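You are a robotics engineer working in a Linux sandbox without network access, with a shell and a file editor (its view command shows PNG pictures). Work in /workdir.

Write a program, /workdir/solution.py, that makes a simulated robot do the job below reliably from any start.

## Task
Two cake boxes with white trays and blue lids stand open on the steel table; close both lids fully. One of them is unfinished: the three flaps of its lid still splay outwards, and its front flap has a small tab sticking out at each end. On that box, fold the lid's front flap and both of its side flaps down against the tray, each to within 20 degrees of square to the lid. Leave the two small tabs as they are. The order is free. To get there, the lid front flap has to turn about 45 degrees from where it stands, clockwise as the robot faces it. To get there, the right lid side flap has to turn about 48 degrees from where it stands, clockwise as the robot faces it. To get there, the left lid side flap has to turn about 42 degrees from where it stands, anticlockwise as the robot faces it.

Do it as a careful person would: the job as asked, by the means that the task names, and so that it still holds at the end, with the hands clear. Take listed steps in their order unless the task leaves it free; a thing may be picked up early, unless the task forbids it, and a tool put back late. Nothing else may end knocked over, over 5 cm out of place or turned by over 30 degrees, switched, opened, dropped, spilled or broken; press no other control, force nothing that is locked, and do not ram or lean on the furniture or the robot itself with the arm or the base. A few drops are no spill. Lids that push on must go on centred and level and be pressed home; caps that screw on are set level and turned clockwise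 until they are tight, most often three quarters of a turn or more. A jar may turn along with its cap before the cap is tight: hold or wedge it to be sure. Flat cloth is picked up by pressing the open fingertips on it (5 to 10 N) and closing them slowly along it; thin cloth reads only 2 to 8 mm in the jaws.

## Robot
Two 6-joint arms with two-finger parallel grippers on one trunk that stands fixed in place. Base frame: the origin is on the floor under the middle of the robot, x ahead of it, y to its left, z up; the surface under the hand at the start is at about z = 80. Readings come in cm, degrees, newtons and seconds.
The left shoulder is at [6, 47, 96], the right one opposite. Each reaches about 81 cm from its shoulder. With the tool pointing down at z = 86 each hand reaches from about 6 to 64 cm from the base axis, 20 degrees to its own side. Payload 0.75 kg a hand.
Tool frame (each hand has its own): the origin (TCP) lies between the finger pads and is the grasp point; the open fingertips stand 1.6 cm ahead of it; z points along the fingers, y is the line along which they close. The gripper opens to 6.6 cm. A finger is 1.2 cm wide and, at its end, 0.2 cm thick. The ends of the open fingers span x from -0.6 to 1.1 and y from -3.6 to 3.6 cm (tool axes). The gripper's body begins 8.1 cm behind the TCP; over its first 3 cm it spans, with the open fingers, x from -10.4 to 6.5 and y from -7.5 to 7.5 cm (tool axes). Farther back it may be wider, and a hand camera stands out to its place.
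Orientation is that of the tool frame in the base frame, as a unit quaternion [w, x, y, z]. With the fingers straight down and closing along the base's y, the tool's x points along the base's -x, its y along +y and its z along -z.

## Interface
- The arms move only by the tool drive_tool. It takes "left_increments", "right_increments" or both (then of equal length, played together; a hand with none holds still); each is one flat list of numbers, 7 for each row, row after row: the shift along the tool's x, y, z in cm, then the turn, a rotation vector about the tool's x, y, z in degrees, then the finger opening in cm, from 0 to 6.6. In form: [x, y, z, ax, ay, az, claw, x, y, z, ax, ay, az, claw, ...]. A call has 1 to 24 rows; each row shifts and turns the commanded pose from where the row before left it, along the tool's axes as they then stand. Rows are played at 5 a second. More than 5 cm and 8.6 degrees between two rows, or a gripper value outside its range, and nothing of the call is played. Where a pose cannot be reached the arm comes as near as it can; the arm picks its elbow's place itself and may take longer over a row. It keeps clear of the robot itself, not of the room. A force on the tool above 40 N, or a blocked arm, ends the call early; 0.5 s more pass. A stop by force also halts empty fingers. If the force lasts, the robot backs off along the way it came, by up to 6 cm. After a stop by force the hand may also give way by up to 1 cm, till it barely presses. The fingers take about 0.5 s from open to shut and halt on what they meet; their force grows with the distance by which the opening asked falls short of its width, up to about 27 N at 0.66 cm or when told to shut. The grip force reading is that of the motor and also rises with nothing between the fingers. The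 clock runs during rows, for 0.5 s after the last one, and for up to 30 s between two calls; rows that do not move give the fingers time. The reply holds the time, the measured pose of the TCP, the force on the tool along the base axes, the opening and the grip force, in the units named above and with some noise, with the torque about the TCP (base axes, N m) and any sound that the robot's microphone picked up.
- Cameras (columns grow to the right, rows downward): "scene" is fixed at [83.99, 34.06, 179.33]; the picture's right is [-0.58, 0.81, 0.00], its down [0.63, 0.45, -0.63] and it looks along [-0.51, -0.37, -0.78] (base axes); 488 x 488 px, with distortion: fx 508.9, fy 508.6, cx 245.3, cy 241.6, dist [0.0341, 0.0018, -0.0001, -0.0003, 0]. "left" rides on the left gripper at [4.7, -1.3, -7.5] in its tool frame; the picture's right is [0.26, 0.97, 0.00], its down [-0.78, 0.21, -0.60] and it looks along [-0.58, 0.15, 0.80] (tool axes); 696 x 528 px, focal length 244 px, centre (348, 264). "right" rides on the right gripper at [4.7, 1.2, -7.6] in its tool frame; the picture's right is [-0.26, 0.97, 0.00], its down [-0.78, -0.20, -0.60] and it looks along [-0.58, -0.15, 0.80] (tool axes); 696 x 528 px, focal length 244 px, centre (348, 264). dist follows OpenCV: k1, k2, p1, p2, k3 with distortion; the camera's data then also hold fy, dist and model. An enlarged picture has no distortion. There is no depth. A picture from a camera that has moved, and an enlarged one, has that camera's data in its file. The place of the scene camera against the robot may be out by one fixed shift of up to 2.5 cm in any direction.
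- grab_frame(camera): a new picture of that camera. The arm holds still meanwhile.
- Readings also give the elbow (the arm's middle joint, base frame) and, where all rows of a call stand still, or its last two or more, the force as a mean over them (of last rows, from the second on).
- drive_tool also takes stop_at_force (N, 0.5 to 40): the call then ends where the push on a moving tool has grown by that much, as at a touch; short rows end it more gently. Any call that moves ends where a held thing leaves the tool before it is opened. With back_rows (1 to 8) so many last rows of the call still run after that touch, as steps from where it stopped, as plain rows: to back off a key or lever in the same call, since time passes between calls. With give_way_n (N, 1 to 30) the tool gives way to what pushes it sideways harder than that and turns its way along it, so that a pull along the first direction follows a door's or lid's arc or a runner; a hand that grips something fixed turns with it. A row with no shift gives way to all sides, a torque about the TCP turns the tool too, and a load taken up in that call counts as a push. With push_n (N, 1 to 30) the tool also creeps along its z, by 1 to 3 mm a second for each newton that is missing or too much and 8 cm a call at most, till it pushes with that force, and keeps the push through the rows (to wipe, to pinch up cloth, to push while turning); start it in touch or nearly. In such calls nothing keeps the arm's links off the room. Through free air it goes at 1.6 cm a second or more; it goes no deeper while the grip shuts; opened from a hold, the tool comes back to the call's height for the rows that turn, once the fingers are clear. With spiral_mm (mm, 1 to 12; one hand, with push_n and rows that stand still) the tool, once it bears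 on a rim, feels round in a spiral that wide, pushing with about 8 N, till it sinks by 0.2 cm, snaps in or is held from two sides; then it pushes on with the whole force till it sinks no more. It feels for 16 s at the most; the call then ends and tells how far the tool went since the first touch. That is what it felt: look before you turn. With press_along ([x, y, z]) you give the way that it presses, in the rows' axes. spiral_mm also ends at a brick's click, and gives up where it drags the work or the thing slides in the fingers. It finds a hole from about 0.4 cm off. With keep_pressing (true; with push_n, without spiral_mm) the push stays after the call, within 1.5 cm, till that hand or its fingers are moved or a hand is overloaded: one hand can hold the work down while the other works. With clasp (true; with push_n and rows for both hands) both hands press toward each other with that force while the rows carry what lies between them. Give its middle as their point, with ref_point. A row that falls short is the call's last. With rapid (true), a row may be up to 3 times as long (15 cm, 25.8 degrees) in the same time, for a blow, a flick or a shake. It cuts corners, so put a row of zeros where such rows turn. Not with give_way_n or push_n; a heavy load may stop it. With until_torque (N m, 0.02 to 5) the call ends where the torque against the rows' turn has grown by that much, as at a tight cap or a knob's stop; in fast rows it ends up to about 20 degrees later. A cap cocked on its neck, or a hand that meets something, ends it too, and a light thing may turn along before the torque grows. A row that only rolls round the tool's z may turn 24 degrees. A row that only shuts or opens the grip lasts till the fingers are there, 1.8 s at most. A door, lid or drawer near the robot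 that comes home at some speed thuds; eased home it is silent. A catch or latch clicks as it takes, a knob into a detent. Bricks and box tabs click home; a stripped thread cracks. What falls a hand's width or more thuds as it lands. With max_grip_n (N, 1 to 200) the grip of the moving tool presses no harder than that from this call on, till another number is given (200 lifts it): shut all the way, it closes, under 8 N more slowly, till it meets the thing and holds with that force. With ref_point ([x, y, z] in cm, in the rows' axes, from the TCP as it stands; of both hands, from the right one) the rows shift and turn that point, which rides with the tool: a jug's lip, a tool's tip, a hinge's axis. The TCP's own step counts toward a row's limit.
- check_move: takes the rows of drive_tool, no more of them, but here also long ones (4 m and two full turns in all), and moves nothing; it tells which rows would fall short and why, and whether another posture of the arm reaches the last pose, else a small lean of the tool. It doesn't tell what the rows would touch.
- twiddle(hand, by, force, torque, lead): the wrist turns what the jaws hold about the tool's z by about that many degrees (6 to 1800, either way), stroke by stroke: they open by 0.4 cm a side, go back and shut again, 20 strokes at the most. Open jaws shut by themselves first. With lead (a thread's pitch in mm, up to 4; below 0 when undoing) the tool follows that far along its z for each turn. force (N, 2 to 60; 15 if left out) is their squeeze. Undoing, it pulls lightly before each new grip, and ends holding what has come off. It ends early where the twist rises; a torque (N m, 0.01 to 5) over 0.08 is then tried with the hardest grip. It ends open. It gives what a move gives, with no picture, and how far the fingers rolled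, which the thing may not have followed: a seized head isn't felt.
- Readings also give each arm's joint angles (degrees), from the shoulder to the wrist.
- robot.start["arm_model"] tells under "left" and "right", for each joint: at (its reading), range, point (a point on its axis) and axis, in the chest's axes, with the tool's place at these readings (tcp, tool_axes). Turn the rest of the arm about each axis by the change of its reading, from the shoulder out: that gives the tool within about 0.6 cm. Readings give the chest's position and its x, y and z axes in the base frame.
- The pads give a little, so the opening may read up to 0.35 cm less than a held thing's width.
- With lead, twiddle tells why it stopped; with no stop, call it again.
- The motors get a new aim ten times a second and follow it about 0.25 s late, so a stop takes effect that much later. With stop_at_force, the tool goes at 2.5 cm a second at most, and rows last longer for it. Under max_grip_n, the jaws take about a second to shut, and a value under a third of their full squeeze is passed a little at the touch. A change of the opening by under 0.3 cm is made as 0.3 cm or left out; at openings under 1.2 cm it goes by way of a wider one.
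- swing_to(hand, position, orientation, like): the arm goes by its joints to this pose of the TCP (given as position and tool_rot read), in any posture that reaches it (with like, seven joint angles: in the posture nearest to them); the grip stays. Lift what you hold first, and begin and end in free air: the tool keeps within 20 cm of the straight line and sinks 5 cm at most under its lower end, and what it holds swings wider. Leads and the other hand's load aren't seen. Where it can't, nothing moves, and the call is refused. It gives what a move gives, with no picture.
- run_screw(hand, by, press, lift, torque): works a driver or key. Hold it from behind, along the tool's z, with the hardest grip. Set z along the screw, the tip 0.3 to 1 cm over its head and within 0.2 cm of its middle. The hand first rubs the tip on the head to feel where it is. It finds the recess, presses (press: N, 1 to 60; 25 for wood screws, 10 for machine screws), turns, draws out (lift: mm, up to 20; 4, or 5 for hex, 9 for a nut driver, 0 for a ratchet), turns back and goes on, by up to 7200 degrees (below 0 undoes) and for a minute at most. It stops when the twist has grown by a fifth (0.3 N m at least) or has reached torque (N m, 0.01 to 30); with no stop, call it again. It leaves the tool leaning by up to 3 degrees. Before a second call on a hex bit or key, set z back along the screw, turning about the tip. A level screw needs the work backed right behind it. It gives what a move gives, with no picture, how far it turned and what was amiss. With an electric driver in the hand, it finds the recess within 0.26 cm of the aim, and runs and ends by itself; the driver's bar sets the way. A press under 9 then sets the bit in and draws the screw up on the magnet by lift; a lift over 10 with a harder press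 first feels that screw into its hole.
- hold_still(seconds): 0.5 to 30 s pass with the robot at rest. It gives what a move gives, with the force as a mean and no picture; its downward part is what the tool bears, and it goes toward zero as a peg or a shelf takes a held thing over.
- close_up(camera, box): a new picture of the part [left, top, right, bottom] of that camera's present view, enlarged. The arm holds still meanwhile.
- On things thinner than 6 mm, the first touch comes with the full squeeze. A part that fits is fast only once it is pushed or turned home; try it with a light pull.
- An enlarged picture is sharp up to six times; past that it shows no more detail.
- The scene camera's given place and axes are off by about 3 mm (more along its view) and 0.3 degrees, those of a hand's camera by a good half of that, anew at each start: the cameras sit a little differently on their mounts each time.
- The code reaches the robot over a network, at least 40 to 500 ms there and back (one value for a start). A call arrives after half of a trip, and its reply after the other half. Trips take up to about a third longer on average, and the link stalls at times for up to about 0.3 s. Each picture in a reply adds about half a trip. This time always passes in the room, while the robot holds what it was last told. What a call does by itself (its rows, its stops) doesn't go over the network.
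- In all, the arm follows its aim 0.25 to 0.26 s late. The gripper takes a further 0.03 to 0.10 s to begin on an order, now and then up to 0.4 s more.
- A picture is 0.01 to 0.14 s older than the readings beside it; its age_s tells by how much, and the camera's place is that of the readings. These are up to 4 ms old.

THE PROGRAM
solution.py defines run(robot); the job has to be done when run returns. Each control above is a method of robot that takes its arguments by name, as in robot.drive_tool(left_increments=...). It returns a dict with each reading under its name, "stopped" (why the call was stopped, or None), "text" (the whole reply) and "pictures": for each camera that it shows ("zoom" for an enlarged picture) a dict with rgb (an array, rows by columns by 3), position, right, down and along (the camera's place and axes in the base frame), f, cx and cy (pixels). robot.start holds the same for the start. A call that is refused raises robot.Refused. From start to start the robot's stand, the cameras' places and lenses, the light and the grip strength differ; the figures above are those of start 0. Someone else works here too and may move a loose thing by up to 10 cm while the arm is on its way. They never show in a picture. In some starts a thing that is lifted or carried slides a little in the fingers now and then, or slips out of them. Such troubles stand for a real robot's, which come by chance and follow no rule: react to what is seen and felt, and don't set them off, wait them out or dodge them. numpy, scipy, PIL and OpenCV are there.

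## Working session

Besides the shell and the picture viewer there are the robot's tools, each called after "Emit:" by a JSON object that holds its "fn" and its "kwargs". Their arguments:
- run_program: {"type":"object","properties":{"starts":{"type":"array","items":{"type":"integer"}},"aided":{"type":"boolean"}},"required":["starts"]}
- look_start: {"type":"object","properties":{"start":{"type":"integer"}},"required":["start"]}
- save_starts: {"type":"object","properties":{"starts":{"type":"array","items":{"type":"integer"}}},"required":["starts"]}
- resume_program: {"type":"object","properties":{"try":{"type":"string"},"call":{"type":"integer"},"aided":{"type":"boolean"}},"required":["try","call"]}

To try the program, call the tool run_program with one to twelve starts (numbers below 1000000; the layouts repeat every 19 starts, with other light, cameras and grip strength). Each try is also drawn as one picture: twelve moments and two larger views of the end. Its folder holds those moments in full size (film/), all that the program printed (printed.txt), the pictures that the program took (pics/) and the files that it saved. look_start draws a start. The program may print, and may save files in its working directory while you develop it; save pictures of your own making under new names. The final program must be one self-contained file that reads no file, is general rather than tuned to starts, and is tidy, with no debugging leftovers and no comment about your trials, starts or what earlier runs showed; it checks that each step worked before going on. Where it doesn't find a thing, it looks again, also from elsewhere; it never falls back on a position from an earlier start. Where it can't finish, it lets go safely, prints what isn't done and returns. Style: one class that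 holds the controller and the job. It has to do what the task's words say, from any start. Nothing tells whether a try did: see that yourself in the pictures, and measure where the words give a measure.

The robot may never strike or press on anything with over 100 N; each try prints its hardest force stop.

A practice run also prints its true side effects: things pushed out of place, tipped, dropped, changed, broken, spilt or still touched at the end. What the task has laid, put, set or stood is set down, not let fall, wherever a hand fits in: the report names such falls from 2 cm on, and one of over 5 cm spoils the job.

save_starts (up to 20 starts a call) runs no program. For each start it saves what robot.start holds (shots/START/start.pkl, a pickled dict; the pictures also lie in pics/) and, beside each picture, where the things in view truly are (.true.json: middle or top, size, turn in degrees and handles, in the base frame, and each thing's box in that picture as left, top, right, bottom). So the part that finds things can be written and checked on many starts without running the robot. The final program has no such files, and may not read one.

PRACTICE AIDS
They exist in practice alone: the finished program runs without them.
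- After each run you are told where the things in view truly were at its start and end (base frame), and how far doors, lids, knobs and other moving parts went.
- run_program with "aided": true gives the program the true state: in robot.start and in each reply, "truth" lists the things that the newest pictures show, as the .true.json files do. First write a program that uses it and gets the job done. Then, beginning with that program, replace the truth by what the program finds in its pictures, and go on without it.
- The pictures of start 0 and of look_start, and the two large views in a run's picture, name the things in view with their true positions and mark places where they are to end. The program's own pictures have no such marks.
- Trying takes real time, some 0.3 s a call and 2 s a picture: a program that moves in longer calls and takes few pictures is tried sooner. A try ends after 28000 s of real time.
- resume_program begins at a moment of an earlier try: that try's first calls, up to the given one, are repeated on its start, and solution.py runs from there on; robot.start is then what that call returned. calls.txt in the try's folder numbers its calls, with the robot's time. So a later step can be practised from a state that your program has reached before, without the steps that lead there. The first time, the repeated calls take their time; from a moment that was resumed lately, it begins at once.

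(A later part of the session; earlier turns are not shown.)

Emit:
{"fn": "run_program", "kwargs": {"starts": [48213], "aided": true}}

```text
start 48213: the program ran to its end; ended at 226 s after 116 calls; force stops 0; side effects: none; picture: runs/019_start48213/film.png
truly, at the start (base frame, cm): box lid middle [38.0, 24.0, 97.5], turned to 59.6 degrees (shut 0.0, open 110.0); lid middle [53.6, -8.0, 93.8], turned to 53.1 degrees (shut 90.0, open 0.0); lid front flap middle [42.2, -8.0, 99.1], turned to 45.0 degrees (shut 90.0, open 0.0); right lid side flap middle [52.2, -20.7, 92.0], turned to 42.0 degrees (shut 90.0, open 0.0); left lid side flap middle [52.1, 4.4, 91.8], turned to 48.0 degrees (shut 90.0, open 0.0); left lid tab middle [42.1, 5.1, 99.1], turned to 0.0 degrees (shut 90.0, open 0.0); right lid tab middle [42.1, -21.1, 99.1], turned to 0.0 degrees (shut 90.0, open 0.0); front wall flap middle [42.2, -8.0, 83.9], turned to 90.0 degrees (shut 90.0, open 0.0); cake box middle [36.0, 24.0, 84.0], turned -90.0 degrees; front right tab middle [45.6, -17.7, 83.9], turned to 90.0 degrees (shut 90.0, open 0.0); right wall flap middle [52.0, -17.8, 83.9], turned to 90.0 degrees (shut 90.0, open 0.0); left wall flap middle [52.0, 1.8, 83.9], turned to 90.0 degrees (shut 90.0, open 0.0); half folded box middle [52.0, -8.0, 80.0], turned -90.0 degrees; front right tab middle [53.3, 16.7, 80.0], turned to 0.0 degrees (shut 90.0, open 0.0); front right tab middle [53.4, 17.8, 80.1], turned to 0.0 degrees (shut 90.0, open 0.0); front right tab middle [53.4, 18.6, 80.1], turned to 0.0 degrees (shut 90.0, open 0.0)
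truly, at the end (base frame, cm): box lid middle [33.7, 24.0, 86.1], turned to -0.0 degrees (shut 0.0, open 110.0); lid middle [51.8, -8.3, 87.9], turned to 90.3 degrees (shut 90.0, open 0.0); lid front flap middle [41.5, -8.3, 84.4], turned to 83.6 degrees (shut 90.0, open 0.0); right lid side flap middle [51.9, -18.3, 84.5], turned to 92.0 degrees (shut 90.0, open 0.0); left lid side flap middle [51.7, 2.1, 84.5], turned to 86.0 degrees (shut 90.0, open 0.0); right lid tab middle [41.6, -21.4, 84.4], turned to 0.1 degrees (shut 90.0, open 0.0); left lid tab middle [41.4, 4.7, 84.4], turned to 0.1 degrees (shut 90.0, open 0.0); cake box middle [36.0, 24.0, 84.0], turned -90.0 degrees; right wall flap middle [52.0, -18.1, 83.9], turned to 90.0 degrees (shut 90.0, open 0.0); left wall flap middle [51.9, 1.5, 83.9], turned to 90.0 degrees (shut 90.0, open 0.0); front right tab middle [53.3, 16.7, 80.0], turned to 0.0 degrees (shut 90.0, open 0.0); front right tab middle [53.4, 17.8, 80.1], turned to 0.0 degrees (shut 90.0, open 0.0); front right tab middle [53.4, 18.6, 80.1], turned to 0.0 degrees (shut 90.0, open 0.0); front wall flap middle [53.4, 30.9, 80.1], turned to 0.0 degrees (shut 90.0, open 0.0); back wall flap middle [61.8, -8.2, 84.0], turned to 90.0 degrees (shut 90.0, open 0.0)
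truly, parts that move: box lid turns from 0 (shut) to 110 (open) degrees: 59.6 at the start, -0 to 59.6 on the way, -0 at the end; lid turns from 90 (shut) to 0 (open) degrees: 53.1 at the start, 53.1 to 90.3 on the way, 90.3 at the end; lid front flap turns from 90 (shut) to 0 (open) degrees: 45 at the start, 45 to 83.6 on the way, 83.6 at the end; right lid side flap turns from 90 (shut) to 0 (open) degrees: 42 at the start, 42 to 92 on the way, 92 at the end; left lid side flap turns from 90 (shut) to 0 (open) degrees: 48 at the start, 48 to 86 on the way, 86 at the end; left lid tab turns from 90 (shut) to 0 (open) degrees: 0 at the start, 0 to 0.1 on the way, 0.1 at the end; right lid tab turns from 90 (shut) to 0 (open) degrees: 0 at the start, 0 to 0.1 on the way, 0.1 at the end; front wall flap turns from 90 (shut) to 0 (open) degrees: 90 at the start, 0 to 90 on the way, 0 at the end
first    t0 2 2 [95] [ 0.4 -1.2  0.2  1. ] [ 0.4 -1.1  0.2 -0.2 -0.8 -1.  -0.3] | true 59.6 [51.9 -8.   0.  36.  45.  48.  42. ] [0.0, 0.0]
first    t25 2 1 [95 98 94] [-0.4  0.2  0.3  0.5] [-0.4  0.3  0.1  0.4  0.3 -0.9 -0.2] | true 59.6 [51.9 -8.   0.  36.  45.  48.  42. ] [0.0, 0.0]
prelidA  t33 2 1 [95 95] [-0.4  0.1  0.2  0.4] [-0.4  0.2  0.1  0.2 -0.1 -1.  -0.3]
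lidA     t57 2 1 [90 94 94] [-0.4  0.1  0.3  0.4] [-0.4  0.2  0.1  0.2  0.1 -0.8 -0.3] | true -0.0 [51.9 -8.   0.  36.  45.  48.  42. ] [0.0, 0.0]
prelidB  t65 2 1 [89 97] [-0.5  0.1  0.2  0.4] [-0.4  0.2  0.1  0.3 -0.1 -0.9 -0. ]
lidB     t92 2 1 [89 97 93] [-0.5  0.1  0.2  0. ] [-0.5  0.2  0.2  0.1 -0.2 -1.2 -0.2] | true -0.0 [51.8 -8.1  0.  -0.4 45.  48.  42. ] [0.0, 0.0]
preleft  t106 2 1 [89 97 95] [-0.5  0.   0.2 -0.1] [-0.5  0.2  0.2  0.3  0.2 -1.2 -0. ]
left     t138 2 1 [89 94 91] [-0.5  0.1  0.2 -0.1] [-0.5  0.2  0.3 -0.  -0.6 -0.8 -0.5] | true -0.0 [51.7 -8.1  0.  -0.5 45.1 86.  42.1] [0.0, 0.0]
preright t151 2 1 [91 99 93] [-0.5  0.1  0.1  0.2] [-0.5  0.2  0.3 -0.  -0.6 -0.4 -0.7]
right    t179 2 1 [89 94 89] [-0.5  0.1  0.1 -0.3] [-0.4  0.2 -0.2 -0.2 -1.  -0.8 -1.9] | true -0.0 [51.8 -8.3  0.6 -0.5 45.1 86.  92. ] [0.1, 0.1]
prefront t194 2 1 [89 69 94] [-0.4  0.1  0.1  0.2] [-0.4  0.2 -0.2  0.1 -0.4 -0.7 -1.5]
front    t225 2 1 [88 94 93] [-0.4  0.1  0.1  0.1] [-0.4  0.2 -0.1  0.8 -0.2 -0.8 -0.1] | true -0.0 [52.  -8.3  0.6 -1.2 83.6 86.  92. ] [0.1, 0.1]
Both lids are shut and the flaps are folded.
max F 34.5 calls 84 t 225.0
```

```bash
cd /workdir; cp dev/final.py solution.py; cmp solution.py runs/018_start399/solution.py && echo restored
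```

```text
restored
```

Emit:
{"fn": "run_program", "kwargs": {"starts": [654321], "aided": false}}

```text
start 654321: the program ran to its end; ended at 314 s after 141 calls; force stops 0; side effects: none; picture: runs/020_start654321/film.png
truly, at the start (base frame, cm): box lid middle [38.0, 29.0, 97.5], turned to 59.6 degrees (shut 0.0, open 110.0); lid middle [53.6, -3.0, 93.8], turned to 53.1 degrees (shut 90.0, open 0.0); lid front flap middle [42.2, -3.0, 99.1], turned to 45.0 degrees (shut 90.0, open 0.0); right lid side flap middle [52.2, -15.7, 92.0], turned to 42.0 degrees (shut 90.0, open 0.0); left lid side flap middle [52.1, 9.4, 91.8], turned to 48.0 degrees (shut 90.0, open 0.0); left lid tab middle [42.1, 10.1, 99.1], turned to 0.0 degrees (shut 90.0, open 0.0); right lid tab middle [42.1, -16.1, 99.1], turned to 0.0 degrees (shut 90.0, open 0.0); front wall flap middle [42.2, -3.0, 83.9], turned to 90.0 degrees (shut 90.0, open 0.0); front right tab middle [45.6, -12.7, 83.9], turned to 90.0 degrees (shut 90.0, open 0.0); front left tab middle [45.6, 6.7, 83.9], turned to 90.0 degrees (shut 90.0, open 0.0); cake box middle [36.0, 29.0, 84.0], turned -90.0 degrees; right wall flap middle [52.0, -12.8, 83.9], turned to 90.0 degrees (shut 90.0, open 0.0); left wall flap middle [52.0, 6.8, 83.9], turned to 90.0 degrees (shut 90.0, open 0.0); half folded box middle [52.0, -3.0, 80.0], turned -90.0 degrees; front right tab middle [53.3, 21.7, 80.0], turned to 0.0 degrees (shut 90.0, open 0.0); front right tab middle [53.4, 22.8, 80.1], turned to 0.0 degrees (shut 90.0, open 0.0)
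truly, at the end (base frame, cm): box lid middle [33.7, 29.0, 86.1], turned to -0.0 degrees (shut 0.0, open 110.0); lid middle [51.8, -2.8, 87.9], turned to 89.5 degrees (shut 90.0, open 0.0); lid front flap middle [41.5, -2.8, 84.4], turned to 83.4 degrees (shut 90.0, open 0.0); right lid side flap middle [51.8, -12.9, 84.5], turned to 91.2 degrees (shut 90.0, open 0.0); left lid side flap middle [51.8, 7.4, 84.5], turned to 87.2 degrees (shut 90.0, open 0.0); right lid tab middle [41.5, -15.9, 84.4], turned to 0.1 degrees (shut 90.0, open 0.0); left lid tab middle [41.5, 10.2, 84.4], turned to 0.1 degrees (shut 90.0, open 0.0); cake box middle [36.0, 29.0, 84.0], turned -90.0 degrees; right wall flap middle [52.1, -12.6, 83.9], turned to 90.0 degrees (shut 90.0, open 0.0); front right tab middle [53.3, 21.7, 80.0], turned to 0.0 degrees (shut 90.0, open 0.0); front right tab middle [53.4, 22.8, 80.1], turned to 0.0 degrees (shut 90.0, open 0.0); front right tab middle [53.4, 23.6, 80.1], turned to 0.0 degrees (shut 90.0, open 0.0); front wall flap middle [53.4, 35.9, 80.1], turned to 0.0 degrees (shut 90.0, open 0.0)
truly, parts that move: box lid turns from 0 (shut) to 110 (open) degrees: 59.6 at the start, -0 to 59.6 on the way, -0 at the end; lid turns from 90 (shut) to 0 (open) degrees: 53.1 at the start, 53.1 to 89.7 on the way, 89.5 at the end; lid front flap turns from 90 (shut) to 0 (open) degrees: 45 at the start, 45 to 83.4 on the way, 83.4 at the end; right lid side flap turns from 90 (shut) to 0 (open) degrees: 42 at the start, 42 to 91.2 on the way, 91.2 at the end; left lid side flap turns from 90 (shut) to 0 (open) degrees: 48 at the start, 48 to 87.2 on the way, 87.2 at the end; left lid tab turns from 90 (shut) to 0 (open) degrees: 0 at the start, 0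 to 0.1 on the way, 0.1 at the end; right lid tab turns from 90 (shut) to 0 (open) degrees: 0 at the start, 0 to 0.1 on the way, 0.1 at the end; front wall flap turns from 90 (shut) to 0 (open) degrees: 90 at the start, 0 to 90 on the way, 0 at the end
Both lids are shut and the flaps are folded.
```

```bash
cd /workdir; cmp solution.py dev/final.py && echo clean; tail -4 solution.py; cat runs/017_*/printed.txt runs/018_*/printed.txt runs/020_*/printed.txt | sort | uniq -c
```

```text
clean


def run(robot):
    BoxCloser(robot).run()
     21 Both lids are shut and the flaps are folded.
```

View /workdir/runs/020_start654321/film.png

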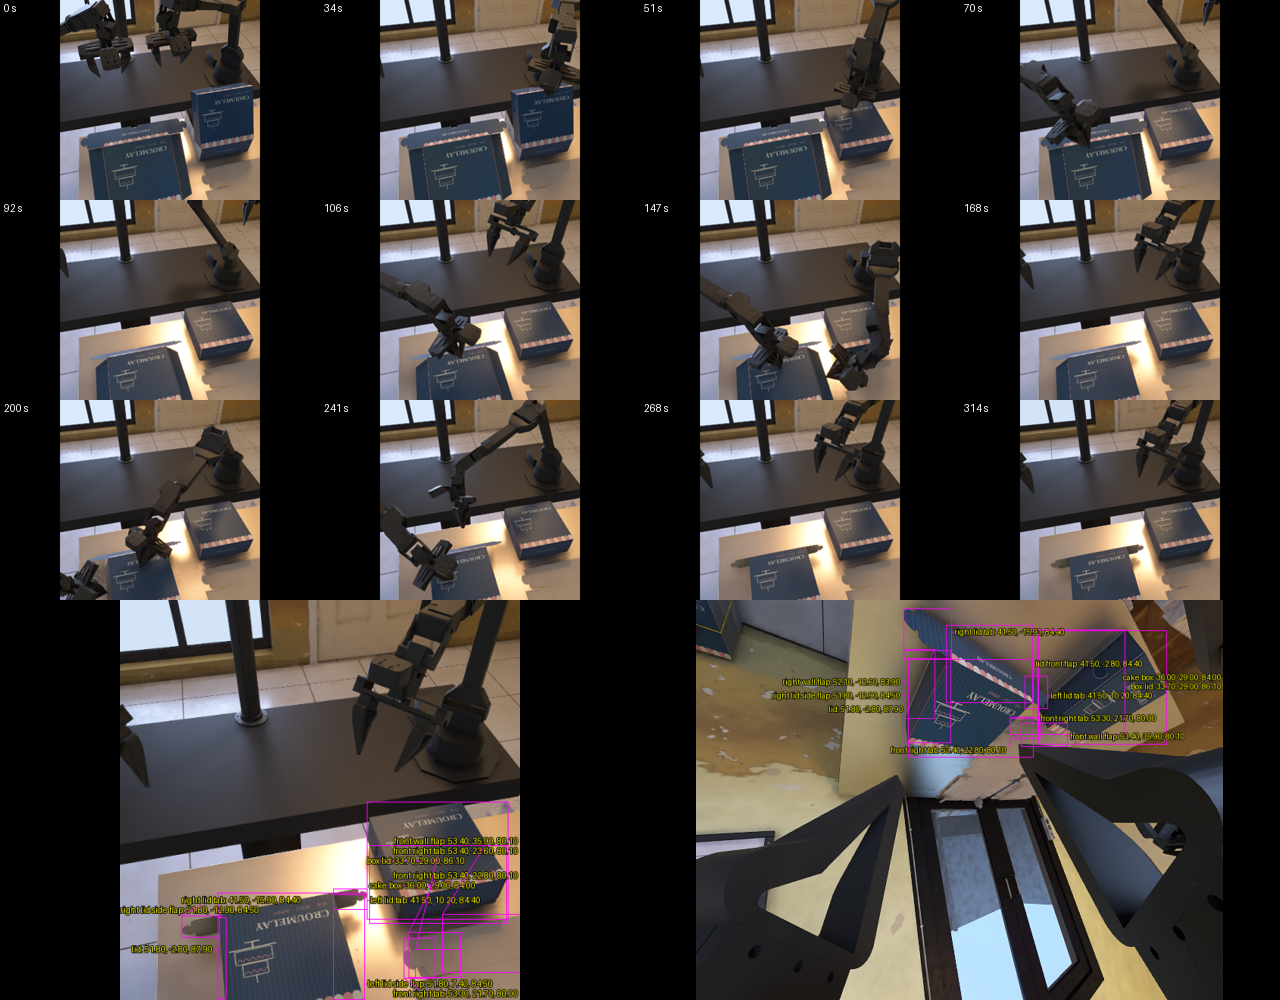

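```bash
cd /workdir; for r in runs/017_* runs/018_* runs/020_*; do echo -n "$(grep -c close_up $r/calls.txt) "; done; echo; grep -E "close_up" runs/020_start654321/calls.txt | cut -c1-30 | tr '\n' ';'; ls runs/020_start654321/pics | grep png | tr '\n' ' '
```

```text
12 12 12 12 12 12 12 12 14 12 12 12 12 12 12 12 12 12 12 12 14 
1 0.3 s close_up;6 26.2 s close_up;13 37.6 s close_up;24 64.2 s close_up;29 71.5 s close_up;39 96.8 s close_up;48 114.4 s close_up;66 168.0 s close_up;74 185.4 s close_up;91 216.9 s close_up;99 234.8 s close_up;117 268.2 s close_up;125 284.9 s close_up;139 312.8 s close_up;000_left.png 000_right.png 000_scene.png 001_zoom.png 008_zoom.png 009_left.png 010_right.png 016_zoom.png 017_left.png 031_zoom.png 032_left.png 033_right.png 037_zoom.png 038_right.png 050_zoom.png 051_left.png 053_right.png 062_zoom.png 063_right.png 064_left.png 084_zoom.png 085_left.png 086_right.png 093_zoom.png 094_left.png 095_right.png 113_zoom.png 114_left.png 115_right.png 122_zoom.png 123_right.png 124_left.png 142_zoom.png 144_left.png 145_right.png 152_zoom.png 153_right.png 154_left.png 167_zoom.png 168_left.png 169_right.png 
```

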